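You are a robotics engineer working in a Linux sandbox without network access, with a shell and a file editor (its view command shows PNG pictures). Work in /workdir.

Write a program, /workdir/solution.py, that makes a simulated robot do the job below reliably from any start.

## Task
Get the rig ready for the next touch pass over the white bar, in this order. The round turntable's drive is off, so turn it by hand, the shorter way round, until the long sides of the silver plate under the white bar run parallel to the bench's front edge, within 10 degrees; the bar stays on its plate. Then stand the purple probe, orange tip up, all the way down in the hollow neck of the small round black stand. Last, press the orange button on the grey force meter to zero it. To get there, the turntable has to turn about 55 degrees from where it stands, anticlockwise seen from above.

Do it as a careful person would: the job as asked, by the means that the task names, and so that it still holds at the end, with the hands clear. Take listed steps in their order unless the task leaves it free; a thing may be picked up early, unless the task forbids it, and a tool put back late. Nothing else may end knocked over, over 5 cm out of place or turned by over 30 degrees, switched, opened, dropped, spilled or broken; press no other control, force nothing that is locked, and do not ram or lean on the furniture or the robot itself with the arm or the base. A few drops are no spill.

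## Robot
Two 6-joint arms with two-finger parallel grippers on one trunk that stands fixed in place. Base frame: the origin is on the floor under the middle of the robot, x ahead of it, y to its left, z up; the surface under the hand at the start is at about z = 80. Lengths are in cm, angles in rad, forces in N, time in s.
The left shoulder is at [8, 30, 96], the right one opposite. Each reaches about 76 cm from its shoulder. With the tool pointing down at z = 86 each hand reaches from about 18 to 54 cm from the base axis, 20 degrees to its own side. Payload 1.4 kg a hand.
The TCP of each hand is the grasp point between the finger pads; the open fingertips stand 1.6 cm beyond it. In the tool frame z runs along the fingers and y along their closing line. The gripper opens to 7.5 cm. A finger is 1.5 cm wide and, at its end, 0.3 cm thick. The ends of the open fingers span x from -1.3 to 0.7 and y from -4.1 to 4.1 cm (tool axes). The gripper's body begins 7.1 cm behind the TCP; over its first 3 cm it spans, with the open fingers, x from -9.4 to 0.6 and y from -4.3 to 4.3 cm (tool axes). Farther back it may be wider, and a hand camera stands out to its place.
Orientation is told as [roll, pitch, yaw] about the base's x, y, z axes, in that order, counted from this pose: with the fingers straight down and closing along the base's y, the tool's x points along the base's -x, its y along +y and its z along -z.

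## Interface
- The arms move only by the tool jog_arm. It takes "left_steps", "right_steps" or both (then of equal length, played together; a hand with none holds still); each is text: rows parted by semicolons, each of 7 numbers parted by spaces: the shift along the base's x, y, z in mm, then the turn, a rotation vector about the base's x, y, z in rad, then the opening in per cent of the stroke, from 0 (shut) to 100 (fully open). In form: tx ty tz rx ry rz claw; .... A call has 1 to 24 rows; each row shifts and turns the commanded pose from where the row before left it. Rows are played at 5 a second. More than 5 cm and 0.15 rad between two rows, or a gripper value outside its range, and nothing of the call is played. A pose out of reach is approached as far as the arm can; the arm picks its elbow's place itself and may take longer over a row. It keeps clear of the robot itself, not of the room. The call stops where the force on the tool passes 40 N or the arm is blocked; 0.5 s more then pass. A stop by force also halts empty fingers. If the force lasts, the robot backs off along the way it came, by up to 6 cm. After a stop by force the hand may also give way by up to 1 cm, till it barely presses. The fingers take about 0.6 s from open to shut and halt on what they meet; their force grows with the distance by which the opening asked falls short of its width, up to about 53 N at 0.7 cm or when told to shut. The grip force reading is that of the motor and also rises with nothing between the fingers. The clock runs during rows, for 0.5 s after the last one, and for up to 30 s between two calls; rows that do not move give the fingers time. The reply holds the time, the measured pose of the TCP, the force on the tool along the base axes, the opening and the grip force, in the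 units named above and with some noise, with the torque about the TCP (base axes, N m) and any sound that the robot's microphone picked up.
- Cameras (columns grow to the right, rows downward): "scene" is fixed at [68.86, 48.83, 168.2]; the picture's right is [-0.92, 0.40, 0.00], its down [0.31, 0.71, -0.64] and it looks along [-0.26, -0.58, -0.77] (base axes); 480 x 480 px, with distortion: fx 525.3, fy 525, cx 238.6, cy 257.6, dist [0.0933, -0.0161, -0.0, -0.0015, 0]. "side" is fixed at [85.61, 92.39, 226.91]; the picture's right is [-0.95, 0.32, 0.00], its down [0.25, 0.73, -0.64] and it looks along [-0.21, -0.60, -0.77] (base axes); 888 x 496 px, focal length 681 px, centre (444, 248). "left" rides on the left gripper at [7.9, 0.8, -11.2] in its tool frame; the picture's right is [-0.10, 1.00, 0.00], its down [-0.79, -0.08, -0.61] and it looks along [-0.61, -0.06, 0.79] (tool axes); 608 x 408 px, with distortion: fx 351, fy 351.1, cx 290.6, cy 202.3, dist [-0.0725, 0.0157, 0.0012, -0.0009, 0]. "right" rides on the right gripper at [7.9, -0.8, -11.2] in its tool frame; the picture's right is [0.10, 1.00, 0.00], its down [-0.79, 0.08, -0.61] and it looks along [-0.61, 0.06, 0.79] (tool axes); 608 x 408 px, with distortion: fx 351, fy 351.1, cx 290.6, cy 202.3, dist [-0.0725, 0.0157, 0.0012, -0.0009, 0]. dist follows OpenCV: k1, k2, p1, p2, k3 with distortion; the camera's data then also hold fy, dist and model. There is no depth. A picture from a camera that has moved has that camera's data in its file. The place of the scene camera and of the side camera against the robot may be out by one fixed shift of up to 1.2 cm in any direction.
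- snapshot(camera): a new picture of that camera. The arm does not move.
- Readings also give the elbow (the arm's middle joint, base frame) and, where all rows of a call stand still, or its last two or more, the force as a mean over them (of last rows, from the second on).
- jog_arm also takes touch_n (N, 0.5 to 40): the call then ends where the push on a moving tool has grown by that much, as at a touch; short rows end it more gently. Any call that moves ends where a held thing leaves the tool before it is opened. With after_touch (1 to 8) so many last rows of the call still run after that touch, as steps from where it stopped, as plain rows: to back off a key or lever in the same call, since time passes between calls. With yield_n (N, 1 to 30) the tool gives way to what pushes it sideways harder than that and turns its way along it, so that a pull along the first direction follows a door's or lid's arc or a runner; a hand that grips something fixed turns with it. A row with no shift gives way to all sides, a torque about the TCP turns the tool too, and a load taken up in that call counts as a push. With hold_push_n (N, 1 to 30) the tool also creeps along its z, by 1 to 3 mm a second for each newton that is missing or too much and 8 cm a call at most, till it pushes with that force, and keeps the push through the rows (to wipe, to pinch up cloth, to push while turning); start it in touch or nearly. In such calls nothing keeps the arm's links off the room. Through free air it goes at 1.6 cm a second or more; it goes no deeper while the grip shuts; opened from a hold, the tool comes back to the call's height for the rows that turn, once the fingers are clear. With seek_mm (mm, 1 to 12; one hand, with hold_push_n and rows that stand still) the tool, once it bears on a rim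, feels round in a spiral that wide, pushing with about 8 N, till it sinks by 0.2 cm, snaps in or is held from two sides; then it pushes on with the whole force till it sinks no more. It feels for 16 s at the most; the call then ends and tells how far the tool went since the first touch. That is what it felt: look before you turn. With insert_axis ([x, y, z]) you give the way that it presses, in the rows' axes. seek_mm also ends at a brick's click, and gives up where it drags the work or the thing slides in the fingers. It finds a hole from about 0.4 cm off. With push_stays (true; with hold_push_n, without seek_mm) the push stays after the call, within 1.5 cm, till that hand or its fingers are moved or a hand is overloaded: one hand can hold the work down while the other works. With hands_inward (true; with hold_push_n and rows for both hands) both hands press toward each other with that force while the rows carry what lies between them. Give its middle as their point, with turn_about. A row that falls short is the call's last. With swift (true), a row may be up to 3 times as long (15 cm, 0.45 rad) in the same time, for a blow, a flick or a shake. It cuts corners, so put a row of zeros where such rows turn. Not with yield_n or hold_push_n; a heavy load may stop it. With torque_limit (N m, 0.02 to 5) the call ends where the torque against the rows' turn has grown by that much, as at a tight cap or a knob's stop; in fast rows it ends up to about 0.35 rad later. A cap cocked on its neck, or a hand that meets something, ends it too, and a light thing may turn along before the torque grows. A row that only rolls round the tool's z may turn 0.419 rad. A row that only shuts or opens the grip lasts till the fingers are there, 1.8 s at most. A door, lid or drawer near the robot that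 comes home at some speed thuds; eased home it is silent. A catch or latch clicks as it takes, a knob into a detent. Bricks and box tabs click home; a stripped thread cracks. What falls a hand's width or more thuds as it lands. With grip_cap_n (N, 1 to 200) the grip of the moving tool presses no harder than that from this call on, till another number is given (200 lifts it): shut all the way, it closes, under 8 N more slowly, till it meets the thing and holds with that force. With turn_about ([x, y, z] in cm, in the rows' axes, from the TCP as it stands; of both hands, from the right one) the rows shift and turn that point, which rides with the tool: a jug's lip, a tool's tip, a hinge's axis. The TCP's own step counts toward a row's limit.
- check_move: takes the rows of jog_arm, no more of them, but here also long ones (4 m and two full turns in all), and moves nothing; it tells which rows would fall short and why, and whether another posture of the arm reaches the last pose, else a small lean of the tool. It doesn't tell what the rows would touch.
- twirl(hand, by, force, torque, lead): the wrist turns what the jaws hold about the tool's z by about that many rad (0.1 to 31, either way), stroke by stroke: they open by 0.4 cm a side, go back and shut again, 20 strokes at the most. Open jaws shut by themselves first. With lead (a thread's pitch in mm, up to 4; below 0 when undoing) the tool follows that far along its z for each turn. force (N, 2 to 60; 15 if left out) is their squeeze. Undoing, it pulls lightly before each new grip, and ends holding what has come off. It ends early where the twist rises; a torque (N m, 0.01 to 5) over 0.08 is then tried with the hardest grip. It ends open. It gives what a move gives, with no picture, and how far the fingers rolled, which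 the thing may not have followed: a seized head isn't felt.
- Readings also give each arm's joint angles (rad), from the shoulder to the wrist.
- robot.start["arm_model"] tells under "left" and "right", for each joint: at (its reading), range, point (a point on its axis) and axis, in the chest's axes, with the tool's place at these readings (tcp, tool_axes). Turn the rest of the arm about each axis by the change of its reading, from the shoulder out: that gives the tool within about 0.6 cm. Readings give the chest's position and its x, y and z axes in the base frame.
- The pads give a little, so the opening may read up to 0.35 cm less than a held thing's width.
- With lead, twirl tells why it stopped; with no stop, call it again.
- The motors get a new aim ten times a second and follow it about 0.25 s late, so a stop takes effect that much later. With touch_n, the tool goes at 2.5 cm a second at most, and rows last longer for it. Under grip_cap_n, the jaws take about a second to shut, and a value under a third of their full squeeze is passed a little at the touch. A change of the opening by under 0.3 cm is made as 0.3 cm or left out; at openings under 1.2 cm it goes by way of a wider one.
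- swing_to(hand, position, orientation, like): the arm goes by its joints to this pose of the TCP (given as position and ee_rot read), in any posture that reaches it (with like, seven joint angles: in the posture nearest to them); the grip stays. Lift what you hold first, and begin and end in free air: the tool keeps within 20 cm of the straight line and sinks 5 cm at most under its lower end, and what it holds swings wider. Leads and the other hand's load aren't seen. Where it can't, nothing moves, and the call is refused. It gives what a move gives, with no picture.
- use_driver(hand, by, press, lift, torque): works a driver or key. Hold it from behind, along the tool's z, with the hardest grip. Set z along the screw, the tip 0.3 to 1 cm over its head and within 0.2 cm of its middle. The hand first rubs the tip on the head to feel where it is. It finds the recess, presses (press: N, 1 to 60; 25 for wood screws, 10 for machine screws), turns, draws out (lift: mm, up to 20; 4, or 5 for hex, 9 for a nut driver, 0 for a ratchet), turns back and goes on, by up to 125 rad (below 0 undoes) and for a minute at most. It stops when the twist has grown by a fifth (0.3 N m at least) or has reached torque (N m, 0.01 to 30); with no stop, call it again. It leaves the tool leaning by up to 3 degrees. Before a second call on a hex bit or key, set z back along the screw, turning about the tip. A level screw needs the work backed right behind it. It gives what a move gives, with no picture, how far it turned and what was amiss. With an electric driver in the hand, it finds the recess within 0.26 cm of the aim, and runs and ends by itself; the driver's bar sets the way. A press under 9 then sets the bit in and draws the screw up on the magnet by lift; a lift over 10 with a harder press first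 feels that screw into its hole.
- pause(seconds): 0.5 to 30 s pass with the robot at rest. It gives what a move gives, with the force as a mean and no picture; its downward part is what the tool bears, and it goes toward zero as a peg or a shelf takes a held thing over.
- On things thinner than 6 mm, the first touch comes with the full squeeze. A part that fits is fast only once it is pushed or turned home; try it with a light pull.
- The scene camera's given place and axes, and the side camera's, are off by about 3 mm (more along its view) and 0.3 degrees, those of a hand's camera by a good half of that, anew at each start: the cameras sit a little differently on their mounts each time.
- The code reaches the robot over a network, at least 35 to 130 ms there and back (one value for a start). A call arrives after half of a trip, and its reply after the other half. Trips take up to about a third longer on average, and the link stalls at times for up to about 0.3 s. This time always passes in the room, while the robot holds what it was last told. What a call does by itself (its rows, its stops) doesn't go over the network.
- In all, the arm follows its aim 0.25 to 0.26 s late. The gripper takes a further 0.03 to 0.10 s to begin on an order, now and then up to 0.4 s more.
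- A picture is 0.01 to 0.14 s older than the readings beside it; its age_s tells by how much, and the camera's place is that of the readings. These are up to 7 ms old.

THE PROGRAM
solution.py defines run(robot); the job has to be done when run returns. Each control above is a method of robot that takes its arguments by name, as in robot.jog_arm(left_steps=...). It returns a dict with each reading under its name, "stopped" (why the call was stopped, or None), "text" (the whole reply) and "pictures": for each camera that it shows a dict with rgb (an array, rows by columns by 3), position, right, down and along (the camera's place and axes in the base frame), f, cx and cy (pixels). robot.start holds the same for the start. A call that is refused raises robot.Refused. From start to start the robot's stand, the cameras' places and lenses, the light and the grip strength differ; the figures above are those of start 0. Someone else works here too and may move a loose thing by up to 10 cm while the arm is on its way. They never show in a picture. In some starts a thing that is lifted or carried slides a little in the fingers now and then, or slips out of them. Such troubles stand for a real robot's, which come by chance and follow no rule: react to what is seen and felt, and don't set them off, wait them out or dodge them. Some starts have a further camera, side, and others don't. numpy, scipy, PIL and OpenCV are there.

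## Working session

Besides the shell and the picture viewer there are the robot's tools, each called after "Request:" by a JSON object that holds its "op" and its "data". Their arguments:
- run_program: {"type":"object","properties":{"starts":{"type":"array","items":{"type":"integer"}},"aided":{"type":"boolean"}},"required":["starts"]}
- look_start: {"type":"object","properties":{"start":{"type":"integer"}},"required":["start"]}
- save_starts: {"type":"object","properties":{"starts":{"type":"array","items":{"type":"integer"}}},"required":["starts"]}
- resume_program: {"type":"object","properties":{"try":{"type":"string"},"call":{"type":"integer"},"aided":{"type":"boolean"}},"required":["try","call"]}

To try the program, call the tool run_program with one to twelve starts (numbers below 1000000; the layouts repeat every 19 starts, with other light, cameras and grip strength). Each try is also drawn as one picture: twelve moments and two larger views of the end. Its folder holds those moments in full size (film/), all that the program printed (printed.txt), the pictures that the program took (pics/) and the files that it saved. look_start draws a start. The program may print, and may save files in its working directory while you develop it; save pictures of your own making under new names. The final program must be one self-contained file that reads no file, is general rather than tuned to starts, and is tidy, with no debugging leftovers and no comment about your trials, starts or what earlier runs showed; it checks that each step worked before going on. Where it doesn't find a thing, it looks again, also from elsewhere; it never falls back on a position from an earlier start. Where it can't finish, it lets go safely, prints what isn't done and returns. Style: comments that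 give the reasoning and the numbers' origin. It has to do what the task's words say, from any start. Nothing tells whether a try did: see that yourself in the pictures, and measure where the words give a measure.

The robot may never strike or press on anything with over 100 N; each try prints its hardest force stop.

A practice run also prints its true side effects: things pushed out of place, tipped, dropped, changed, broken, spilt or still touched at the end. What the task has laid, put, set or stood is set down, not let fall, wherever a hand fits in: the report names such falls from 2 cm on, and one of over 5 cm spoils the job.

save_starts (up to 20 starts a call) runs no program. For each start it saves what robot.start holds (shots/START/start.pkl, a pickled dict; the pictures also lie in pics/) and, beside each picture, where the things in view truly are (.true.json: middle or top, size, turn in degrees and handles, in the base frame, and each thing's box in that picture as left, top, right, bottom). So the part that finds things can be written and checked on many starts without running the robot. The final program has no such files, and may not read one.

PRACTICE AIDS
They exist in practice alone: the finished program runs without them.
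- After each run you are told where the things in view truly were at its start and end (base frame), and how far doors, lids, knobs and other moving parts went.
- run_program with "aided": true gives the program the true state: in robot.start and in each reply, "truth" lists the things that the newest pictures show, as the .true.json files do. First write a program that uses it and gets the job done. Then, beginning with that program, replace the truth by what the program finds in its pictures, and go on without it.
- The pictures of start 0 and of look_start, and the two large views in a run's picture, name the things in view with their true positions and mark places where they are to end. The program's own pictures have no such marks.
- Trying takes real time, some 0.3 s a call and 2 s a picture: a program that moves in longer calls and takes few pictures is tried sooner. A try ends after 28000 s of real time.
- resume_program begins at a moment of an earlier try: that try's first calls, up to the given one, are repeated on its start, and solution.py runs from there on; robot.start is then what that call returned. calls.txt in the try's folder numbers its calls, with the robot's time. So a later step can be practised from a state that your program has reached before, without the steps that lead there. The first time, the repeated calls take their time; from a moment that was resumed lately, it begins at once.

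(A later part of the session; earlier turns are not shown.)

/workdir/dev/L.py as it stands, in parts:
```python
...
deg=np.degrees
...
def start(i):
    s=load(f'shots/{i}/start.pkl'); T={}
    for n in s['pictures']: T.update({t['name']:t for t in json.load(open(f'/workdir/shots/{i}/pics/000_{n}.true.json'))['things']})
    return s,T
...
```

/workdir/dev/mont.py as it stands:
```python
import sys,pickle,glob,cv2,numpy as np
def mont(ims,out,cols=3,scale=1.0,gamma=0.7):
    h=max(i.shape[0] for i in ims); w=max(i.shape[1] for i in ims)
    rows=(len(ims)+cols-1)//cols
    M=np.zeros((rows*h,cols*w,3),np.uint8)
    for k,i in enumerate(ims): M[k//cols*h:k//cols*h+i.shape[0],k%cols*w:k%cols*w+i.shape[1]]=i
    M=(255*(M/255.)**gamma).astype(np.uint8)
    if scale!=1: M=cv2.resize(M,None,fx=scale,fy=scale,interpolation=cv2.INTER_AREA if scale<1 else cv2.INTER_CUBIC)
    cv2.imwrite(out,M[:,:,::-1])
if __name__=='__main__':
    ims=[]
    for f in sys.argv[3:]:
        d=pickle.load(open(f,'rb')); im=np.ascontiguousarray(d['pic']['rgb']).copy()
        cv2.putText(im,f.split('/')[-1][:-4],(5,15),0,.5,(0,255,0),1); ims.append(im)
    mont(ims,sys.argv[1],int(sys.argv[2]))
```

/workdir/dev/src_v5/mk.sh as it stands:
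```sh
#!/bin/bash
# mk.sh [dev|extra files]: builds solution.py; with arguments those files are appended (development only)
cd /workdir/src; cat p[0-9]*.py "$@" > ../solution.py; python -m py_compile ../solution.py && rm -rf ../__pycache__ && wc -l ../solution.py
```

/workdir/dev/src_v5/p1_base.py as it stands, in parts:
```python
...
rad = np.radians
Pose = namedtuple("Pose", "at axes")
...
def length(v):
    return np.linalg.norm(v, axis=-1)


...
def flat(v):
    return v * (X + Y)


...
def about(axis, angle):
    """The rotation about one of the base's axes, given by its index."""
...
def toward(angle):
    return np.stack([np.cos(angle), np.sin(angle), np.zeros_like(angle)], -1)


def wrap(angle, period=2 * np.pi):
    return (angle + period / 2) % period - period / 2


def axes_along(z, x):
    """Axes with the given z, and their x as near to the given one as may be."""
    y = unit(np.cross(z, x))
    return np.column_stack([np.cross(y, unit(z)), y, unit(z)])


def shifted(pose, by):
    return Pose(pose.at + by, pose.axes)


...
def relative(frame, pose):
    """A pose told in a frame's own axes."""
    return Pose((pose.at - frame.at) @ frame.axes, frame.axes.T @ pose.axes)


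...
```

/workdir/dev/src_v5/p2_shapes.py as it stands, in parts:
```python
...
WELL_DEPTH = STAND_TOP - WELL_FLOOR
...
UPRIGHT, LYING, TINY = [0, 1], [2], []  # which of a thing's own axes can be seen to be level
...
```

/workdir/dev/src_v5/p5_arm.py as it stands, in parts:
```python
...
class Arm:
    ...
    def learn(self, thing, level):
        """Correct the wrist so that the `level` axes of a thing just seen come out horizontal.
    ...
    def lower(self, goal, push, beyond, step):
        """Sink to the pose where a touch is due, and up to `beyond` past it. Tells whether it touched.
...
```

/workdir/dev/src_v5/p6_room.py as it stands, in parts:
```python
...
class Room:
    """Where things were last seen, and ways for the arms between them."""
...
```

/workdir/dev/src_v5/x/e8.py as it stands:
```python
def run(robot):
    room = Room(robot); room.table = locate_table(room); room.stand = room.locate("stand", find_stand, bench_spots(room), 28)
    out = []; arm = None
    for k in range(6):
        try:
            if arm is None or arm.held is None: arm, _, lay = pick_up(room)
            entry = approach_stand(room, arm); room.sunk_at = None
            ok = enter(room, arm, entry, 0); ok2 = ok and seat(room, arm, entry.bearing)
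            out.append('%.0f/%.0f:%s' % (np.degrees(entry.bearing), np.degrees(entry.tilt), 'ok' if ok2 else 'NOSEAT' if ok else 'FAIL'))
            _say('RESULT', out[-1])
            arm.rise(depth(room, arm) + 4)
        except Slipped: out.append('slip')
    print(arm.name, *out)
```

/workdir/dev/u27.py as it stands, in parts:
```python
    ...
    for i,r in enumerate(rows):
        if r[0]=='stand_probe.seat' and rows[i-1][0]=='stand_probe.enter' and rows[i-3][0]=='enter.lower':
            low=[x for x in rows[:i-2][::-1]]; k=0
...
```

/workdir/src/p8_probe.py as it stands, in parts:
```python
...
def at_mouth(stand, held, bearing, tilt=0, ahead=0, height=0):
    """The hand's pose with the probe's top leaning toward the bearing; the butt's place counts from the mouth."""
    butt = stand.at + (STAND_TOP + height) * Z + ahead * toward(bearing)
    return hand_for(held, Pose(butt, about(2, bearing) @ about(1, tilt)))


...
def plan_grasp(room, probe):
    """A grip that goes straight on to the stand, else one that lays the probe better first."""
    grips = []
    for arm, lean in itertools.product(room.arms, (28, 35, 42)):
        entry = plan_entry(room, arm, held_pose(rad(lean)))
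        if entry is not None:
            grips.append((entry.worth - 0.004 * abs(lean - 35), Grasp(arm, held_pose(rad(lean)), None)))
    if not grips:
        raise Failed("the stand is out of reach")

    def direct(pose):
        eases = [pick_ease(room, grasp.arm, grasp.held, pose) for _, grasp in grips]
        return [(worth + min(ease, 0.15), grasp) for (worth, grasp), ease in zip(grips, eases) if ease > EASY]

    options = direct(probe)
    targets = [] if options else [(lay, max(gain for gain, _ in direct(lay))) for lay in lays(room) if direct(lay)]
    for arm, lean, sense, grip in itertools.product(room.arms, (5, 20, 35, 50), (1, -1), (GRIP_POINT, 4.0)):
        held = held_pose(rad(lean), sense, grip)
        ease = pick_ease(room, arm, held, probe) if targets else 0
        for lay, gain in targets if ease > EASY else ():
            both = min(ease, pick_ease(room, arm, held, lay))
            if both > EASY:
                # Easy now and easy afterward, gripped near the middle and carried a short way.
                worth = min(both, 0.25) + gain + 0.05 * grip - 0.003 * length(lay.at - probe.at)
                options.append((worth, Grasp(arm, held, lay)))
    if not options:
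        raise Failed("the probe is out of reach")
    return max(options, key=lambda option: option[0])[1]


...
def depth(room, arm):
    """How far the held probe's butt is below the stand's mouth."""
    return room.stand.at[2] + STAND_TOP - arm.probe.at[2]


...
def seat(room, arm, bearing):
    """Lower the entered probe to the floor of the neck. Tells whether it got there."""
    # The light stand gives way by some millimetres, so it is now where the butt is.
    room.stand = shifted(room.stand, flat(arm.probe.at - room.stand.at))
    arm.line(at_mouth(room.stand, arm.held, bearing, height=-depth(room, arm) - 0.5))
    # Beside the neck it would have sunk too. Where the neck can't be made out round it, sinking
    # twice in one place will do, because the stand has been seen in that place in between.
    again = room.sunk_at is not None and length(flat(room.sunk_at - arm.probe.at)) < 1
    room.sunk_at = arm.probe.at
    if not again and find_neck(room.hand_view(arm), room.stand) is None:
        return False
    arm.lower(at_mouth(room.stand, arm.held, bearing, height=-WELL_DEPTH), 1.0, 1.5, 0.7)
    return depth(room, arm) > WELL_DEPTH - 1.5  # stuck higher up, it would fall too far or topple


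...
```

Request:
{"op": "run_program", "data": {"starts": [508,131,100,504], "aided": true}}

```text
start 508: the program ran to its end; ended at 221 s after 181 calls; force stops 0; side effects: probe is still touched; picture: runs/039_start508/film.png
truly, at the start (base frame, cm): turntable middle [75.2, 4.7, 90.9], turned to 35.0 degrees (shut 0.0, open 90.0); touch probe middle [38.6, 15.0, 80.8], turned -90.0 degrees; probe stand well top [45.0, -5.0, 80.8], turned -90.0 degrees; tare button middle [62.5, -26.3, 85.2], slid to -0.0 (shut 0.0, open 0.4); rubber tip middle [32.1, 15.0, 80.8], turned -90.0 degrees; log button middle [58.7, -28.5, 85.2], slid to -0.0 (shut 0.0, open 0.4); plus jog button middle [59.2, 32.3, 85.6], slid to -0.0 (shut 0.0, open 0.4); minus jog button middle [59.2, 36.3, 85.6], slid to -0.0 (shut 0.0, open 0.4); unit dial middle [61.3, -35.3, 85.7], turned to -40.0 degrees (shut -40.0, open 40.0); clear button middle [62.5, -30.7, 85.2], slid to -0.0 (shut 0.0, open 0.4); meter switch middle [61.3, -21.7, 85.7], turned to 60.0 degrees (shut 0.0, open 60.0); stop knob middle [64.3, 29.9, 87.9], slid to 0.0 (shut 0.0, open 0.8); 20 g test weight middle [59.0, -46.3, 81.9], turned -90.0 degrees; go button middle [59.2, 48.7, 85.6], slid to -0.0 (shut 0.0, open 0.4); probe stand middle [45.0, -5.0, 82.7], turned -90.0 degrees; 50 g test weight middle [59.0, -49.1, 82.2], turned -90.0 degrees
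truly, at the end (base frame, cm): turntable middle [75.2, 4.7, 90.9], turned to 35.0 degrees (shut 0.0, open 90.0); touch probe middle [43.6, -9.8, 95.0], turned -136.0 degrees; probe stand well top [43.6, -9.6, 80.8], turned -89.0 degrees; tare button middle [62.5, -26.3, 85.2], slid to -0.0 (shut 0.0, open 0.4); rubber tip middle [43.8, -9.8, 101.5], turned -136.0 degrees; probe stand middle [43.6, -9.6, 82.7], turned -89.0 degrees; meter switch middle [61.3, -21.7, 85.7], turned to 60.0 degrees (shut 0.0, open 60.0); log button middle [58.7, -28.5, 85.2], slid to -0.0 (shut 0.0, open 0.4); minus jog button middle [59.2, 36.3, 85.6], slid to -0.0 (shut 0.0, open 0.4); go button middle [59.2, 48.7, 85.6], slid to -0.0 (shut 0.0, open 0.4); clear button middle [62.5, -30.7, 85.2], slid to -0.0 (shut 0.0, open 0.4); plus jog button middle [59.2, 32.3, 85.6], slid to -0.0 (shut 0.0, open 0.4); unit dial middle [61.3, -35.3, 85.7], turned to -40.0 degrees (shut -40.0, open 40.0); drive switch middle [63.9, 48.3, 86.1], turned to 0.0 degrees (shut 0.0, open 60.0); stop knob middle [64.3, 29.9, 87.9], slid to 0.0 (shut 0.0, open 0.8); white bar middle [76.3, 3.2, 95.0], turned -145.0 degrees
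truly, parts that move: turntable turns from 0 (shut) to 90 (open) degrees: 35 at the start, 35 to 35 on the way, 35 at the end; tare button slides from 0 (shut) to 4 (open) mm: -0 at the start, -0 to -0 on the way, -0 at the end; log button slides from 0 (shut) to 4 (open) mm: -0 at the start, -0 to -0 on the way, -0 at the end; plus jog button slides from 0 (shut) to 4 (open) mm: -0 at the start, -0 to -0 on the way, -0 at the end; minus jog button slides from 0 (shut) to 4 (open) mm: -0 at the start, -0 to -0 on the way, -0 at the end; unit dial turns from -40 (shut) to 40 (open) degrees: -40 at the start, -40 to -40 on the way, -40 at the end; clear button slides from 0 (shut) to 4 (open) mm: -0 at the start, -0 to -0 on the way, -0 at the end; meter switch turns from 0 (shut) to 60 (open) degrees: 60 at the start, 60 to 60 on the way, 60 at the end
right slip 100/30:ok 100/30:ok 100/30:ok 100/30:ok 100/30:ok

start 131: the program ran to its end; ended at 242 s after 193 calls; force stops 0; side effects: probe is still touched; picture: runs/039_start131/film.png
truly, at the start (base frame, cm): turntable middle [75.2, 4.7, 90.9], turned to 35.0 degrees (shut 0.0, open 90.0); touch probe middle [38.6, 15.0, 80.8], turned -90.0 degrees; probe stand well top [45.0, -5.0, 80.8], turned -90.0 degrees; tare button middle [62.5, -26.3, 85.2], slid to -0.0 (shut 0.0, open 0.4); rubber tip middle [32.1, 15.0, 80.8], turned -90.0 degrees; log button middle [58.7, -28.5, 85.2], slid to -0.0 (shut 0.0, open 0.4); plus jog button middle [59.2, 32.3, 85.6], slid to -0.0 (shut 0.0, open 0.4); minus jog button middle [59.2, 36.3, 85.6], slid to -0.0 (shut 0.0, open 0.4); unit dial middle [61.3, -35.3, 85.7], turned to -40.0 degrees (shut -40.0, open 40.0); sweep button middle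 [59.2, 40.7, 85.6], slid to -0.0 (shut 0.0, open 0.4); clear button middle [62.5, -30.7, 85.2], slid to -0.0 (shut 0.0, open 0.4); meter switch middle [61.3, -21.7, 85.7], turned to 60.0 degrees (shut 0.0, open 60.0); stop knob middle [64.3, 29.9, 87.9], slid to 0.0 (shut 0.0, open 0.8); home button middle [59.2, 44.7, 85.6], slid to -0.0 (shut 0.0, open 0.4); 20 g test weight middle [59.0, -46.3, 81.9], turned -90.0 degrees; probe stand middle [45.0, -5.0, 82.7], turned -90.0 degrees
truly, at the end (base frame, cm): turntable middle [75.2, 4.7, 90.9], turned to 35.0 degrees (shut 0.0, open 90.0); touch probe middle [43.6, -4.7, 94.5], turned 47.0 degrees; probe stand well top [43.8, -5.0, 80.8], turned -92.0 degrees; tare button middle [62.5, -26.3, 85.2], slid to -0.0 (shut 0.0, open 0.4); rubber tip middle [43.6, -4.3, 101.0], turned 47.0 degrees; probe stand middle [43.8, -5.0, 82.7], turned -92.0 degrees; meter switch middle [61.3, -21.7, 85.7], turned to 60.0 degrees (shut 0.0, open 60.0); home button middle [59.2, 44.7, 85.6], slid to -0.0 (shut 0.0, open 0.4); sweep button middle [59.2, 40.7, 85.6], slid to -0.0 (shut 0.0, open 0.4); go button middle [59.2, 48.7, 85.6], slid to -0.0 (shut 0.0, open 0.4); minus jog button middle [59.2, 36.3, 85.6], slid to -0.0 (shut 0.0, open 0.4); plus jog button middle [59.2, 32.3, 85.6], slid to -0.0 (shut 0.0, open 0.4); log button middle [58.7, -28.5, 85.2], slid to -0.0 (shut 0.0, open 0.4); speed dial middle [63.9, 42.3, 86.1], turned to 40.0 degrees (shut -40.0, open 40.0); drive switch middle [63.9, 48.3, 86.1], turned to 0.0 degrees (shut 0.0, open 60.0); white bar middle [76.3, 3.2, 95.0], turned -145.0 degrees
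truly, parts that move: turntable turns from 0 (shut) to 90 (open) degrees: 35 at the start, 35 to 35 on the way, 35 at the end; tare button slides from 0 (shut) to 4 (open) mm: -0 at the start, -0 to -0 on the way, -0 at the end; log button slides from 0 (shut) to 4 (open) mm: -0 at the start, -0 to -0 on the way, -0 at the end; plus jog button slides from 0 (shut) to 4 (open) mm: -0 at the start, -0 to -0 on the way, -0 at the end; minus jog button slides from 0 (shut) to 4 (open) mm: -0 at the start, -0 to -0 on the way, -0 at the end; unit dial turns from -40 (shut) to 40 (open) degrees: -40 at the start, -40 to -40 on the way, -40 at the end; sweep button slides from 0 (shut) to 4 (open) mm: -0 at the start, -0 to -0 on the way, -0 at the end; clear button slides from 0 (shut) to 4 (open) mm: -0 at the start, -0 to -0 on the way, -0 at the end
right 100/30:ok -40/30:NOSEAT -40/30:ok -40/30:ok -40/30:ok -40/30:ok

start 100: the program ran to its end; ended at 230 s after 192 calls; force stops 0; side effects: probe is still touched; picture: runs/039_start100/film.png
truly, at the start (base frame, cm): turntable middle [75.2, 9.7, 90.9], turned to 35.0 degrees (shut 0.0, open 90.0); touch probe middle [38.6, 20.0, 80.8], turned -90.0 degrees; probe stand well top [45.0, 0.0, 80.8], turned -90.0 degrees; tare button middle [62.5, -21.3, 85.2], slid to -0.0 (shut 0.0, open 0.4); rubber tip middle [32.1, 20.0, 80.8], turned -90.0 degrees; log button middle [58.7, -23.5, 85.2], slid to -0.0 (shut 0.0, open 0.4); plus jog button middle [59.2, 37.3, 85.6], slid to -0.0 (shut 0.0, open 0.4); unit dial middle [61.3, -30.3, 85.7], turned to -40.0 degrees (shut -40.0, open 40.0); minus jog button middle [59.2, 41.3, 85.6], slid to -0.0 (shut 0.0, open 0.4); 20 g test weight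 middle [59.0, -41.3, 81.9], turned -90.0 degrees; clear button middle [62.5, -25.7, 85.2], slid to -0.0 (shut 0.0, open 0.4); 50 g test weight middle [59.0, -44.1, 82.2], turned -90.0 degrees; stop knob middle [64.3, 34.9, 87.9], slid to 0.0 (shut 0.0, open 0.8); sweep button middle [59.2, 45.7, 85.6], slid to -0.0 (shut 0.0, open 0.4); meter switch middle [61.3, -16.7, 85.7], turned to 60.0 degrees (shut 0.0, open 60.0); weight block middle [59.0, -46.9, 80.8], turned -90.0 degrees
truly, at the end (base frame, cm): turntable middle [75.2, 9.7, 90.9], turned to 35.0 degrees (shut 0.0, open 90.0); touch probe middle [41.4, -0.2, 94.0], turned 122.0 degrees; probe stand well top [41.8, 0.2, 80.8], turned -92.0 degrees; tare button middle [62.5, -21.3, 85.2], slid to -0.0 (shut 0.0, open 0.4); rubber tip middle [41.3, -0.4, 100.5], turned 122.0 degrees; probe stand middle [41.8, 0.2, 82.7], turned -92.0 degrees; meter switch middle [61.3, -16.7, 85.7], turned to 60.0 degrees (shut 0.0, open 60.0); 50 g test weight middle [59.0, -44.1, 82.2], turned -90.0 degrees; 100 g test weight middle [59.0, -47.5, 82.6], turned -90.0 degrees; 20 g test weight middle [59.0, -41.3, 81.9], turned -90.0 degrees; 200 g test weight middle [59.0, -51.5, 83.1], turned -90.0 degrees; weight block middle [59.0, -46.9, 80.8], turned -90.0 degrees; log button middle [58.7, -23.5, 85.2], slid to -0.0 (shut 0.0, open 0.4); unit dial middle [61.3, -30.3, 85.7], turned to -40.0 degrees (shut -40.0, open 40.0); 500 g test weight middle [58.5, -60.0, 83.1], turned -90.0 degrees; clear button middle [62.5, -25.7, 85.2], slid to -0.0 (shut 0.0, open 0.4)
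truly, parts that move: turntable turns from 0 (shut) to 90 (open) degrees: 35 at the start, 35 to 35 on the way, 35 at the end; tare button slides from 0 (shut) to 4 (open) mm: -0 at the start, -0 to -0 on the way, -0 at the end; log button slides from 0 (shut) to 4 (open) mm: -0 at the start, -0 to -0 on the way, -0 at the end; plus jog button slides from 0 (shut) to 4 (open) mm: -0 at the start, -0 to -0 on the way, -0 at the end; unit dial turns from -40 (shut) to 40 (open) degrees: -40 at the start, -40 to -40 on the way, -40 at the end; minus jog button slides from 0 (shut) to 4 (open) mm: -0 at the start, -0 to -0 on the way, -0 at the end; clear button slides from 0 (shut) to 4 (open) mm: -0 at the start, -0 to -0 on the way, -0 at the end; stop knob slides from 0 (shut) to 8 (open) mm: 0 at the start, 0 to 0 on the way, 0 at the end
left 30/30:ok 30/30:ok 30/30:ok 30/30:ok 30/30:ok 30/30:ok

start 504: the program ran to its end; ended at 220 s after 193 calls; force stops 0; side effects: probe is still touched; picture: runs/039_start504/film.png
truly, at the start (base frame, cm): turntable middle [80.2, 4.7, 90.9], turned to 35.0 degrees (shut 0.0, open 90.0); touch probe middle [43.6, 15.0, 80.8], turned -90.0 degrees; probe stand well top [50.0, -5.0, 80.8], turned -90.0 degrees; tare button middle [67.5, -26.3, 85.2], slid to -0.0 (shut 0.0, open 0.4); rubber tip middle [37.1, 15.0, 80.8], turned -90.0 degrees; log button middle [63.7, -28.5, 85.2], slid to -0.0 (shut 0.0, open 0.4); plus jog button middle [64.2, 32.3, 85.6], slid to -0.0 (shut 0.0, open 0.4); minus jog button middle [64.2, 36.3, 85.6], slid to -0.0 (shut 0.0, open 0.4); sweep button middle [64.2, 40.7, 85.6], slid to -0.0 (shut 0.0, open 0.4); unit dial middle [66.3, -35.3, 85.7], turned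 to -40.0 degrees (shut -40.0, open 40.0); clear button middle [67.5, -30.7, 85.2], slid to -0.0 (shut 0.0, open 0.4); meter switch middle [66.3, -21.7, 85.7], turned to 60.0 degrees (shut 0.0, open 60.0); probe stand middle [50.0, -5.0, 82.7], turned -90.0 degrees; home button middle [64.2, 44.7, 85.6], slid to -0.0 (shut 0.0, open 0.4); stop knob middle [69.3, 29.9, 87.9], slid to 0.0 (shut 0.0, open 0.8); 20 g test weight middle [64.0, -46.3, 81.9], turned -90.0 degrees
truly, at the end (base frame, cm): turntable middle [80.2, 4.7, 90.9], turned to 35.0 degrees (shut 0.0, open 90.0); touch probe middle [49.0, -0.7, 95.5], turned -8.0 degrees; probe stand well top [48.6, -1.1, 80.8], turned -99.0 degrees; tare button middle [67.5, -26.3, 85.2], slid to -0.0 (shut 0.0, open 0.4); rubber tip middle [49.2, -0.5, 102.0], turned -8.0 degrees; probe stand middle [48.6, -1.1, 82.7], turned -99.0 degrees; meter switch middle [66.3, -21.7, 85.7], turned to 60.0 degrees (shut 0.0, open 60.0); white bar middle [81.3, 3.2, 95.0], turned -145.0 degrees; force plate middle [81.3, 3.2, 93.7], slid to -0.0 (shut 0.0, open 0.0); log button middle [63.7, -28.5, 85.2], slid to -0.0 (shut 0.0, open 0.4); 20 g test weight middle [64.0, -46.3, 81.9], turned -90.0 degrees; 50 g test weight middle [64.0, -49.1, 82.2], turned -90.0 degrees; 100 g test weight middle [64.0, -52.5, 82.6], turned -90.0 degrees; unit dial middle [66.3, -35.3, 85.7], turned to -40.0 degrees (shut -40.0, open 40.0); weight block middle [64.0, -51.9, 80.8], turned -90.0 degrees; 200 g test weight middle [64.0, -56.5, 83.1], turned -90.0 degrees
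truly, parts that move: turntable turns from 0 (shut) to 90 (open) degrees: 35 at the start, 35 to 35 on the way, 35 at the end; tare button slides from 0 (shut) to 4 (open) mm: -0 at the start, -0 to -0 on the way, -0 at the end; log button slides from 0 (shut) to 4 (open) mm: -0 at the start, -0 to -0 on the way, -0 at the end; plus jog button slides from 0 (shut) to 4 (open) mm: -0 at the start, -0 to -0 on the way, -0 at the end; minus jog button slides from 0 (shut) to 4 (open) mm: -0 at the start, -0 to -0 on the way, -0 at the end; sweep button slides from 0 (shut) to 4 (open) mm: -0 at the start, -0 to -0 on the way, -0 at the end; unit dial turns from -40 (shut) to 40 (open) degrees: -40 at the start, -40 to -40 on the way, -40 at the end; clear button slides from 0 (shut) to 4 (open) mm: -0 at the start, -0 to -0 on the way, -0 at the end
left -100/0:ok -100/14:ok -100/14:ok -100/14:ok -100/14:ok -100/14:ok
```

```bash
cd /workdir; python dev/u27.py 039 | cut -c1-110; for s in 508 504 100; do grep -o "st \[.*\]" runs/039_start$s/log.txt | uniq | tr '\n' ' ' | sed 's/st //g'; echo; done; grep -B22 "RESULT" runs/039_start508/log.txt | tail -n 24 | grep -v held_probe | cut -c1-110
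```

```text
[45.0, -5.0] [44.9, -5.4] [44.6, -5.8] [44.3, -6.8] [44.0, -7.4] [43.9, -7.7] [43.8, -8.4] [43.8, -8.5] [43.6, -9.6] 
[50.0, -5.0] [49.8, -4.1] [49.8, -3.9] [49.6, -4.0] [49.4, -3.8] [49.2, -3.5] [49.0, -3.3] [48.9, -2.7] [48.8, -2.7] [48.8, -2.1] [48.7, -1.8] [48.7, -1.4] [48.6, -1.1] 
[45.0, 0.0] [44.9, 0.1] [44.1, -0.2] [44.0, -0.2] [43.8, -0.1] [43.4, -0.1] [42.8, 0.0] [42.6, 0.0] [42.4, 0.0] [42.1, 0.1] [41.9, 0.2] [41.8, 0.2] 
--
    find_mouth 160_right: [44.08 -8.23 79.74] z[ 0. -0.  1.] x-0.0 [40/46 15/66] 0.2s
161 t199 r enter.settle cmd[-2.97 -0.3  -0.14] est[-0.69 -0.29  3.2 ] true[-0.39 -0.13  2.87] tilt 30
162 t200 r enter.lower  cmd[-0.15  0.29 -0.45] est[-0.75  0.06  2.56] true[-0.36  0.17  2.23] tilt 30
163 t201 r enter.lower  cmd[-0.1  -0.06 -0.45] est[-0.83 -0.07  2.37] true[-0.55  0.1   2.07] tilt 30
164 t202 r enter.lower  cmd[-0.02  0.07 -0.45] est[-0.82  0.09  1.86] true[-0.63  0.22  1.57] tilt 30
165 t202 r enter.lower  cmd[-0.03 -0.1  -0.45] est[-0.9  -0.06  1.46] true[-0.65  0.12  1.17] tilt 30
166 t203 r enter.lower  cmd[ 0.05  0.05 -0.45] est[-0.86 -0.11  1.13] true[-0.46 -0.11  0.71] tilt 30
167 t204 r enter.lower  cmd[ 0.01  0.09 -0.45] est[-0.87  0.03  0.56] true[-0.63  0.21  0.27] tilt 30
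168 t205 r enter.lower  cmd[ 0.02 -0.04 -0.45] est[-0.83 -0.15  0.32] true[-0.51 -0.12  0.03] tilt 30
169 t206 r enter.lower  cmd[-0.02  0.14 -0.45] est[-0.65 -0.18  0.1 ] true[-0.35 -0.04 -0.19] tilt 29
170 t206 r enter.lower  cmd[-0.2   0.15 -0.44] est[-0.55 -0.13 -0.28] true[-0.33  0.06 -0.59] tilt 29
171 t207 r enter.lower  cmd[-0.29  0.1  -0.44] est[-0.59 -0.13 -0.36] true[-0.36  0.06 -0.63] tilt 28
172 t208 r enter.lower  cmd[-0.25  0.1  -0.44] est[-0.61 -0.14 -0.43] true[-0.36 -0.14 -0.68] tilt 27
173 t209 r enter.lower  cmd[-0.23  0.1  -0.44] est[-0.62 -0.2  -0.49] true[-0.2  -0.17 -0.76] tilt 26
174 t211 r run.enter    cmd[ 1.24  0.06 -0.25] est[-0.34 -0.05 -0.49] true[-0.27  0.04 -0.74] tilt 26
175 t214 r run.enter    cmd[-3.52 -1.11 -0.34] est[-0.2   0.03 -3.59] true[-0.08  0.12 -3.8 ] tilt 2
176 t215 r run.seat     cmd[ 0.03 -0.15 -0.48] est[-0.01  0.06 -4.03] true[-0.06  0.21 -4.2 ] tilt 1
    find_neck 177_right: [44.03 -8.1  79.43] z[ 0. -0.  1.] x-0.0 [27/31 1/25] 0.1s
178 t217 r seat.lower   cmd[-1.49 -0.03 -0.61] est[ 0.31  0.24 -4.2 ] true[-0.2   0.04 -4.7 ] tilt 0
179 t218 r seat.lower   cmd[-0.31 -0.24 -0.68] est[ 0.34  0.13 -4.21] true[-0.23 -0.16 -4.7 ] tilt 1
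RESULT 100/30:ok
```

```bash
cd /workdir; python - <<'E'
def sub(f,a,b):
    s=open(f).read(); assert s.count(a)==1,(f,a,s.count(a)); open(f,'w').write(s.replace(a,b))
sub('src/p8_probe.py','''    arm.lower(at_mouth(room.stand, arm.held, bearing, height=-WELL_DEPTH), 1.0, 1.5, 0.7)
''','''    # Straight down from here: the hidden butt's place is a guess now, and steering by it would drag the stand.
    arm.lower(shifted(arm.pose, (depth(room, arm) - WELL_DEPTH) * Z), 1.0, 1.5, 0.7)
''')
E
sed -i "s/r\[0\]=='stand_probe.seat' and rows\[i-1\]\[0\]=='stand_probe.enter'/r[0].endswith('.seat') and rows[i-1][0].endswith('.enter')/" dev/u27.py; python dev/u27.py 039 | cut -c1-110 | awk 'NR%2'; src/mk.sh harness.py x/e8.py
```

```text
tart100 l vain [-0.8  0.5] drag: low [-0.4 -0.1] fwd [-0.1  0.0] up [-0.4  0.0] seatcmd [-1.1 -0.3] total 3.2
tart100 l vain [-0.9  0.7] drag: low [-0.4 -0.2] fwd [-0.1 -0.1] up [-0.5 -0.1] seatcmd [-1.6 -0.5] total 3.2
tart100 l vain [-1.5  0.6] drag: low [-0.3 -0.2] fwd [-0.1 -0.0] up [-0.2  0.0] seatcmd [-1.2 -0.2] total 3.2
tart131 r vain [-0.9  0.5] drag: low [-0.4 -0.2] fwd [0.0 0.1] up [-0.5  0.0] seatcmd [-0.7 -0.4] total 1.2
tart131 r vain [-1.7 -1.0] drag: low [-0.4  0.2] fwd [0.1 0.2] up [-0.7  0.1] seatcmd [-1.3  0.6] total 1.2
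tart131 r vain [-1.5 -0.8] drag: low [-0.3  0.2] fwd [0.0 0.0] up [-0.5  0.2] seatcmd [-1.3  0.5] total 1.2
tart504 l vain [0.0 0.0] drag: low [-0.1  0.1] fwd [-0.1 -0.0] up [-0.2  0.1] seatcmd [-1.7  0.3] total 4.1
tart504 l vain [-0.2 -0.2] drag: low [-0.2  0.3] fwd [ 0.0 -0.0] up [-0.0  0.3] seatcmd [-1.2  0.1] total 4.1
tart504 l vain [ 0.0 -0.3] drag: low [-0.2  0.2] fwd [0.1 0.0] up [-0.2  0.2] seatcmd [-2.0  0.6] total 4.1
tart508 r vain [-0.6  0.7] drag: low [-0.3 -0.2] fwd [-0.2 -0.1] up [-0.1 -0.3] seatcmd [-1.6 -0.2] total 4.8
tart508 r vain [-0.6  0.6] drag: low [-0.4 -0.2] fwd [-0.1 -0.1] up [0.1 0.1] seatcmd [-1.6 -0.3] total 4.8
tart508 r vain [-1.0  0.4] drag: low [-0.4 -0.0] fwd [-0.1 -0.1] up [-0.1 -0.1] seatcmd [-1.8 -0.3] total 4.8
1559 ../solution.py
```

Request:
{"op": "run_program", "data": {"starts": [508,100,504], "aided": true}}

```text
start 508: the program ran to its end; ended at 225 s after 186 calls; force stops 0; side effects: probe is still touched; picture: runs/040_start508/film.png
truly, at the start (base frame, cm): turntable middle [75.2, 4.7, 90.9], turned to 35.0 degrees (shut 0.0, open 90.0); touch probe middle [38.6, 15.0, 80.8], turned -90.0 degrees; probe stand well top [45.0, -5.0, 80.8], turned -90.0 degrees; tare button middle [62.5, -26.3, 85.2], slid to -0.0 (shut 0.0, open 0.4); rubber tip middle [32.1, 15.0, 80.8], turned -90.0 degrees; log button middle [58.7, -28.5, 85.2], slid to -0.0 (shut 0.0, open 0.4); plus jog button middle [59.2, 32.3, 85.6], slid to -0.0 (shut 0.0, open 0.4); minus jog button middle [59.2, 36.3, 85.6], slid to -0.0 (shut 0.0, open 0.4); unit dial middle [61.3, -35.3, 85.7], turned to -40.0 degrees (shut -40.0, open 40.0); clear button middle [62.5, -30.7, 85.2], slid to -0.0 (shut 0.0, open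 0.4); meter switch middle [61.3, -21.7, 85.7], turned to 60.0 degrees (shut 0.0, open 60.0); stop knob middle [64.3, 29.9, 87.9], slid to 0.0 (shut 0.0, open 0.8); 20 g test weight middle [59.0, -46.3, 81.9], turned -90.0 degrees; go button middle [59.2, 48.7, 85.6], slid to -0.0 (shut 0.0, open 0.4); probe stand middle [45.0, -5.0, 82.7], turned -90.0 degrees; 50 g test weight middle [59.0, -49.1, 82.2], turned -90.0 degrees
truly, at the end (base frame, cm): turntable middle [75.2, 4.7, 90.9], turned to 35.0 degrees (shut 0.0, open 90.0); touch probe middle [43.3, -5.8, 94.4], turned -161.0 degrees; probe stand well top [43.6, -5.6, 80.8], turned -89.0 degrees; tare button middle [62.5, -26.3, 85.2], slid to -0.0 (shut 0.0, open 0.4); rubber tip middle [43.6, -5.9, 100.9], turned -161.0 degrees; probe stand middle [43.6, -5.6, 82.7], turned -89.0 degrees; meter switch middle [61.3, -21.7, 85.7], turned to 60.0 degrees (shut 0.0, open 60.0); minus jog button middle [59.2, 36.3, 85.6], slid to -0.0 (shut 0.0, open 0.4); log button middle [58.7, -28.5, 85.2], slid to -0.0 (shut 0.0, open 0.4); go button middle [59.2, 48.7, 85.6], slid to -0.0 (shut 0.0, open 0.4); plus jog button middle [59.2, 32.3, 85.6], slid to -0.0 (shut 0.0, open 0.4); clear button middle [62.5, -30.7, 85.2], slid to -0.0 (shut 0.0, open 0.4); drive switch middle [63.9, 48.3, 86.1], turned to 0.0 degrees (shut 0.0, open 60.0); stop knob middle [64.3, 29.9, 87.9], slid to 0.0 (shut 0.0, open 0.8); white bar middle [76.3, 3.2, 95.0], turned -145.0 degrees; force plate middle [76.3, 3.2, 93.7], slid to -0.0 (shut 0.0, open 0.0)
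truly, parts that move: turntable turns from 0 (shut) to 90 (open) degrees: 35 at the start, 35 to 35 on the way, 35 at the end; tare button slides from 0 (shut) to 4 (open) mm: -0 at the start, -0 to -0 on the way, -0 at the end; log button slides from 0 (shut) to 4 (open) mm: -0 at the start, -0 to -0 on the way, -0 at the end; plus jog button slides from 0 (shut) to 4 (open) mm: -0 at the start, -0 to -0 on the way, -0 at the end; minus jog button slides from 0 (shut) to 4 (open) mm: -0 at the start, -0 to -0 on the way, -0 at the end; unit dial turns from -40 (shut) to 40 (open) degrees: -40 at the start, -40 to -40 on the way, -40 at the end; clear button slides from 0 (shut) to 4 (open) mm: -0 at the start, -0 to -0 on the way, -0 at the end; meter switch turns from 0 (shut) to 60 (open) degrees: 60 at the start, 60 to 60 on the way, 60 at the end
right 100/30:ok 100/22:ok 100/30:ok 100/30:ok 100/30:ok 100/30:ok

start 100: the program ran to its end; ended at 234 s after 198 calls; force stops 0; side effects: probe is still touched; picture: runs/040_start100/film.png
truly, at the start (base frame, cm): turntable middle [75.2, 9.7, 90.9], turned to 35.0 degrees (shut 0.0, open 90.0); touch probe middle [38.6, 20.0, 80.8], turned -90.0 degrees; probe stand well top [45.0, 0.0, 80.8], turned -90.0 degrees; tare button middle [62.5, -21.3, 85.2], slid to -0.0 (shut 0.0, open 0.4); rubber tip middle [32.1, 20.0, 80.8], turned -90.0 degrees; log button middle [58.7, -23.5, 85.2], slid to -0.0 (shut 0.0, open 0.4); plus jog button middle [59.2, 37.3, 85.6], slid to -0.0 (shut 0.0, open 0.4); unit dial middle [61.3, -30.3, 85.7], turned to -40.0 degrees (shut -40.0, open 40.0); minus jog button middle [59.2, 41.3, 85.6], slid to -0.0 (shut 0.0, open 0.4); 20 g test weight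 middle [59.0, -41.3, 81.9], turned -90.0 degrees; clear button middle [62.5, -25.7, 85.2], slid to -0.0 (shut 0.0, open 0.4); 50 g test weight middle [59.0, -44.1, 82.2], turned -90.0 degrees; stop knob middle [64.3, 34.9, 87.9], slid to 0.0 (shut 0.0, open 0.8); sweep button middle [59.2, 45.7, 85.6], slid to -0.0 (shut 0.0, open 0.4); meter switch middle [61.3, -16.7, 85.7], turned to 60.0 degrees (shut 0.0, open 60.0); weight block middle [59.0, -46.9, 80.8], turned -90.0 degrees
truly, at the end (base frame, cm): turntable middle [75.2, 9.7, 90.9], turned to 35.0 degrees (shut 0.0, open 90.0); touch probe middle [43.5, 0.9, 94.8], turned 120.0 degrees; probe stand well top [43.9, 0.7, 80.8], turned -90.0 degrees; tare button middle [62.5, -21.3, 85.2], slid to -0.0 (shut 0.0, open 0.4); rubber tip middle [43.6, 0.8, 101.3], turned 120.0 degrees; probe stand middle [43.9, 0.7, 82.7], turned -90.0 degrees; meter switch middle [61.3, -16.7, 85.7], turned to 60.0 degrees (shut 0.0, open 60.0); 50 g test weight middle [59.0, -44.1, 82.2], turned -90.0 degrees; 100 g test weight middle [59.0, -47.5, 82.6], turned -90.0 degrees; 20 g test weight middle [59.0, -41.3, 81.9], turned -90.0 degrees; 200 g test weight middle [59.0, -51.5, 83.1], turned -90.0 degrees; weight block middle [59.0, -46.9, 80.8], turned -90.0 degrees; log button middle [58.7, -23.5, 85.2], slid to -0.0 (shut 0.0, open 0.4); unit dial middle [61.3, -30.3, 85.7], turned to -40.0 degrees (shut -40.0, open 40.0); 500 g test weight middle [58.5, -60.0, 83.1], turned -90.0 degrees; white bar middle [76.3, 8.2, 95.0], turned -145.0 degrees
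truly, parts that move: turntable turns from 0 (shut) to 90 (open) degrees: 35 at the start, 35 to 35 on the way, 35 at the end; tare button slides from 0 (shut) to 4 (open) mm: -0 at the start, -0 to -0 on the way, -0 at the end; log button slides from 0 (shut) to 4 (open) mm: -0 at the start, -0 to -0 on the way, -0 at the end; plus jog button slides from 0 (shut) to 4 (open) mm: -0 at the start, -0 to -0 on the way, -0 at the end; unit dial turns from -40 (shut) to 40 (open) degrees: -40 at the start, -40 to -40 on the way, -40 at the end; minus jog button slides from 0 (shut) to 4 (open) mm: -0 at the start, -0 to -0 on the way, -0 at the end; clear button slides from 0 (shut) to 4 (open) mm: -0 at the start, -0 to -0 on the way, -0 at the end; stop knob slides from 0 (shut) to 8 (open) mm: 0 at the start, 0 to 0 on the way, 0 at the end
left 30/30:ok 30/30:ok 30/30:ok 30/30:ok 30/30:ok 30/30:ok

start 504: the program ran to its end; ended at 212 s after 190 calls; force stops 0; side effects: probe is still touched; picture: runs/040_start504/film.png
truly, at the start (base frame, cm): turntable middle [80.2, 4.7, 90.9], turned to 35.0 degrees (shut 0.0, open 90.0); touch probe middle [43.6, 15.0, 80.8], turned -90.0 degrees; probe stand well top [50.0, -5.0, 80.8], turned -90.0 degrees; tare button middle [67.5, -26.3, 85.2], slid to -0.0 (shut 0.0, open 0.4); rubber tip middle [37.1, 15.0, 80.8], turned -90.0 degrees; log button middle [63.7, -28.5, 85.2], slid to -0.0 (shut 0.0, open 0.4); plus jog button middle [64.2, 32.3, 85.6], slid to -0.0 (shut 0.0, open 0.4); minus jog button middle [64.2, 36.3, 85.6], slid to -0.0 (shut 0.0, open 0.4); sweep button middle [64.2, 40.7, 85.6], slid to -0.0 (shut 0.0, open 0.4); unit dial middle [66.3, -35.3, 85.7], turned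 to -40.0 degrees (shut -40.0, open 40.0); clear button middle [67.5, -30.7, 85.2], slid to -0.0 (shut 0.0, open 0.4); meter switch middle [66.3, -21.7, 85.7], turned to 60.0 degrees (shut 0.0, open 60.0); probe stand middle [50.0, -5.0, 82.7], turned -90.0 degrees; home button middle [64.2, 44.7, 85.6], slid to -0.0 (shut 0.0, open 0.4); stop knob middle [69.3, 29.9, 87.9], slid to 0.0 (shut 0.0, open 0.8); 20 g test weight middle [64.0, -46.3, 81.9], turned -90.0 degrees
truly, at the end (base frame, cm): turntable middle [80.2, 4.7, 90.9], turned to 35.0 degrees (shut 0.0, open 90.0); touch probe middle [47.7, -4.7, 94.2], turned -9.0 degrees; probe stand well top [47.7, -4.8, 80.8], turned -90.0 degrees; tare button middle [67.5, -26.3, 85.2], slid to -0.0 (shut 0.0, open 0.4); rubber tip middle [47.9, -4.6, 100.7], turned -9.0 degrees; probe stand middle [47.7, -4.8, 82.7], turned -90.0 degrees; meter switch middle [66.3, -21.7, 85.7], turned to 60.0 degrees (shut 0.0, open 60.0); log button middle [63.7, -28.5, 85.2], slid to -0.0 (shut 0.0, open 0.4); white bar middle [81.3, 3.2, 95.0], turned -145.0 degrees; force plate middle [81.3, 3.2, 93.7], slid to -0.0 (shut 0.0, open 0.0); 20 g test weight middle [64.0, -46.3, 81.9], turned -90.0 degrees; 50 g test weight middle [64.0, -49.1, 82.2], turned -90.0 degrees; clear button middle [67.5, -30.7, 85.2], slid to -0.0 (shut 0.0, open 0.4); 100 g test weight middle [64.0, -52.5, 82.6], turned -90.0 degrees; unit dial middle [66.3, -35.3, 85.7], turned to -40.0 degrees (shut -40.0, open 40.0); weight block middle [64.0, -51.9, 80.8], turned -90.0 degrees
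truly, parts that move: turntable turns from 0 (shut) to 90 (open) degrees: 35 at the start, 35 to 35 on the way, 35 at the end; tare button slides from 0 (shut) to 4 (open) mm: -0 at the start, -0 to -0 on the way, -0 at the end; log button slides from 0 (shut) to 4 (open) mm: -0 at the start, -0 to -0 on the way, -0 at the end; plus jog button slides from 0 (shut) to 4 (open) mm: -0 at the start, -0 to -0 on the way, -0 at the end; minus jog button slides from 0 (shut) to 4 (open) mm: -0 at the start, -0 to -0 on the way, -0 at the end; sweep button slides from 0 (shut) to 4 (open) mm: -0 at the start, -0 to -0 on the way, -0 at the end; unit dial turns from -40 (shut) to 40 (open) degrees: -40 at the start, -40 to -40 on the way, -40 at the end; clear button slides from 0 (shut) to 4 (open) mm: -0 at the start, -0 to -0 on the way, -0 at the end
left -100/0:ok -100/0:ok -100/14:ok -100/14:ok -100/14:ok -100/14:ok
```

```bash
cd /workdir/dev; cat u21.py; nproc
```

```text
from L import *
from multiprocessing import Pool
S=start(0)[0]
class R: start=S
def case(k):
    rng=np.random.default_rng(k); o=np.array([[0,0],[0,5],[-5,5],[-5,10]][k%4]+[0],float)
    room=Room(R)
    for arm in room.arms:
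        arm.offsets[3:]=rad(rng.normal(0,2.5,3)); arm.learn(Pose(np.zeros(3),np.eye(3)),UPRIGHT)
    room.table=Pose(np.array([80,0,91.])+o,about(2,rad(90)))
    st=np.array([50,-10,80.])+o; mid=np.array([43,10,80.8])+o; a=np.pi
    mv=rng.uniform(4,10)*toward(rng.uniform(0,2*np.pi))
    kind='stand' if k//4%2 else 'probe'
    if kind=='stand': st=st+mv
    else: mid=mid+mv; a+=rng.uniform(-np.pi,np.pi) if k//8%2 else rng.uniform(-.5,.5)
    room.stand=Pose(st,np.eye(3)); al=toward(a); probe=Pose(mid-7*al,axes_along(al,Z)); t=time.time()
    try:
        g=plan_grasp(room,probe); t=time.time()-t
        if g.lay: 
            g2=plan_grasp(room,g.lay); r='relay %s>%s%s'%(g.arm.name[0],g2.arm.name[0],' AGAIN' if g2.lay else ''); g=g2
        else: r='direct '+g.arm.name[0]
        e=plan_entry(room,g.arm,g.held); r+=' tilt %.0f'%deg(e.tilt) if e else ' NOENTRY'
    except Failed as f: r='FAIL '+str(f); t=time.time()-t
    return kind,r,st[:2].round(0),mid[:2].round(0),round(deg(wrap(a))),t
if __name__=='__main__':
    with Pool(8) as p: res=p.map(case,range(320))
    from collections import Counter
    for k,n in sorted(Counter((r[0],r[1]) for r in res).items()): print(k,n)
    for r in res:
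        if 'FAIL' in r[1] or 'AGAIN' in r[1] or 'NOENTRY' in r[1]: print(*r[:5])
    print('time',max(r[5] for r in res))
2
```

```bash
cd /workdir/dev; cat > u28.py <<'E'
from L import *
from multiprocessing import Pool
S=start(0)[0]
class R: start=S
def case(k):
    rng=np.random.default_rng(k); o=np.array([[0,0],[0,5],[-5,5],[-5,10]][k%4]+[0],float)
    room=Room(R)
    for arm in room.arms:
        arm.offsets[3:]=rad(rng.normal(0,2.5,3)); arm.learn(Pose(np.zeros(3),np.eye(3)),UPRIGHT)
    room.table=Pose(np.array([80,0,91.])+o,about(2,rad(90)))
    st=np.array([50,-10,80.])+o
    while True:
        mid=st+.8*Z+rng.uniform(4,14)*toward(rng.uniform(0,2*np.pi)); a=rng.uniform(-np.pi,np.pi); al=toward(a)
        pts=mid+np.linspace(-7,7,29)[:,None]*al; d=length(flat(pts-st)).min()
        if d>4.1 and pts[:,0].max()<59+o[0]: break
    room.stand=Pose(st,np.eye(3)); probe=Pose(mid-7*al,axes_along(al,Z)); t=time.time()
    try:
        g=plan_grasp(room,probe); r='relay' if g.lay else 'direct'
    except Failed as f: r='FAIL '+str(f)
    return r,k%4,(mid-st)[:2].round(0),round(deg(wrap(a))),round(d,1),relative(probe,room.stand).at.round(0)[1:],time.time()-t
if __name__=='__main__':
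    with Pool(2) as p: res=p.map(case,range(int(sys.argv[1])))
    from collections import Counter
    print(Counter(r[0] for r in res))
    for r in res:
        if 'FAIL' in r[0]: print(*r[1:6])
    print('time',max(r[-1] for r in res))
E
time python u28.py 120
```

```text
Counter({'direct': 66, 'relay': 40, 'FAIL the probe is out of reach': 14})
2 [6. 2.] -81 5.8 [6. 8.]
0 [ 5. -0.] 70 4.8 [-5.  6.]
0 [ 7. -7.] -91 6.8 [7. 1.]
3 [1. 5.] 159 5.4 [-5.  6.]
0 [-5.  7.] 37 8.7 [9. 6.]
0 [-3.  5.] 64 4.8 [5. 4.]
1 [ 4. -3.] 45 5.1 [-5.  6.]
0 [8. 1.] -92 7.9 [8. 8.]
1 [5. 0.] -67 5.1 [5. 5.]
1 [7. 5.] -80 7.9 [ 8. 11.]
0 [-3.  3.] 64 4.3 [4. 5.]
1 [4. 1.] -54 4.1 [4. 6.]
0 [ 6. -1.] -77 5.6 [6. 5.]
2 [ 5. -1.] -126 4.2 [4. 9.]
time 0.8167791366577148
real	0m25.243s
user	0m45.823s
sys	0m0.210s
```

```bash
cd /workdir/dev; sed -i 's/(1, -1), (GRIP_POINT, 4.0)):/(1, -1), (GRIP_POINT, 4.0, 1.5)):/' ../src/p8_probe.py; python u28.py 120; sed -i 's/(1, -1), (GRIP_POINT, 4.0, 1.5)):/(1, -1), (GRIP_POINT, 4.0, 1.5, 12.8)):/' ../src/p8_probe.py; python u28.py 120; python show.py 038_start508 lying_probe 400
```

```text
Counter({'direct': 66, 'relay': 43, 'FAIL the probe is out of reach': 11})
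2 [6. 2.] -81 5.8 [6. 8.]
0 [ 7. -7.] -91 6.8 [7. 1.]
0 [-5.  7.] 37 8.7 [9. 6.]
0 [-3.  5.] 64 4.8 [5. 4.]
1 [ 4. -3.] 45 5.1 [-5.  6.]
0 [8. 1.] -92 7.9 [8. 8.]
1 [5. 0.] -67 5.1 [5. 5.]
1 [7. 5.] -80 7.9 [ 8. 11.]
0 [-3.  3.] 64 4.3 [4. 5.]
1 [4. 1.] -54 4.1 [4. 6.]
2 [ 5. -1.] -126 4.2 [4. 9.]
time 1.0356950759887695
Counter({'direct': 66, 'relay': 44, 'FAIL the probe is out of reach': 10})
2 [6. 2.] -81 5.8 [6. 8.]
0 [ 7. -7.] -91 6.8 [7. 1.]
0 [-5.  7.] 37 8.7 [9. 6.]
1 [ 4. -3.] 45 5.1 [-5.  6.]
0 [8. 1.] -92 7.9 [8. 8.]
1 [5. 0.] -67 5.1 [5. 5.]
1 [7. 5.] -80 7.9 [ 8. 11.]
0 [-3.  3.] 64 4.3 [4. 5.]
1 [4. 1.] -54 4.1 [4. 6.]
2 [ 5. -1.] -126 4.2 [4. 9.]
time 1.0558850765228271
```

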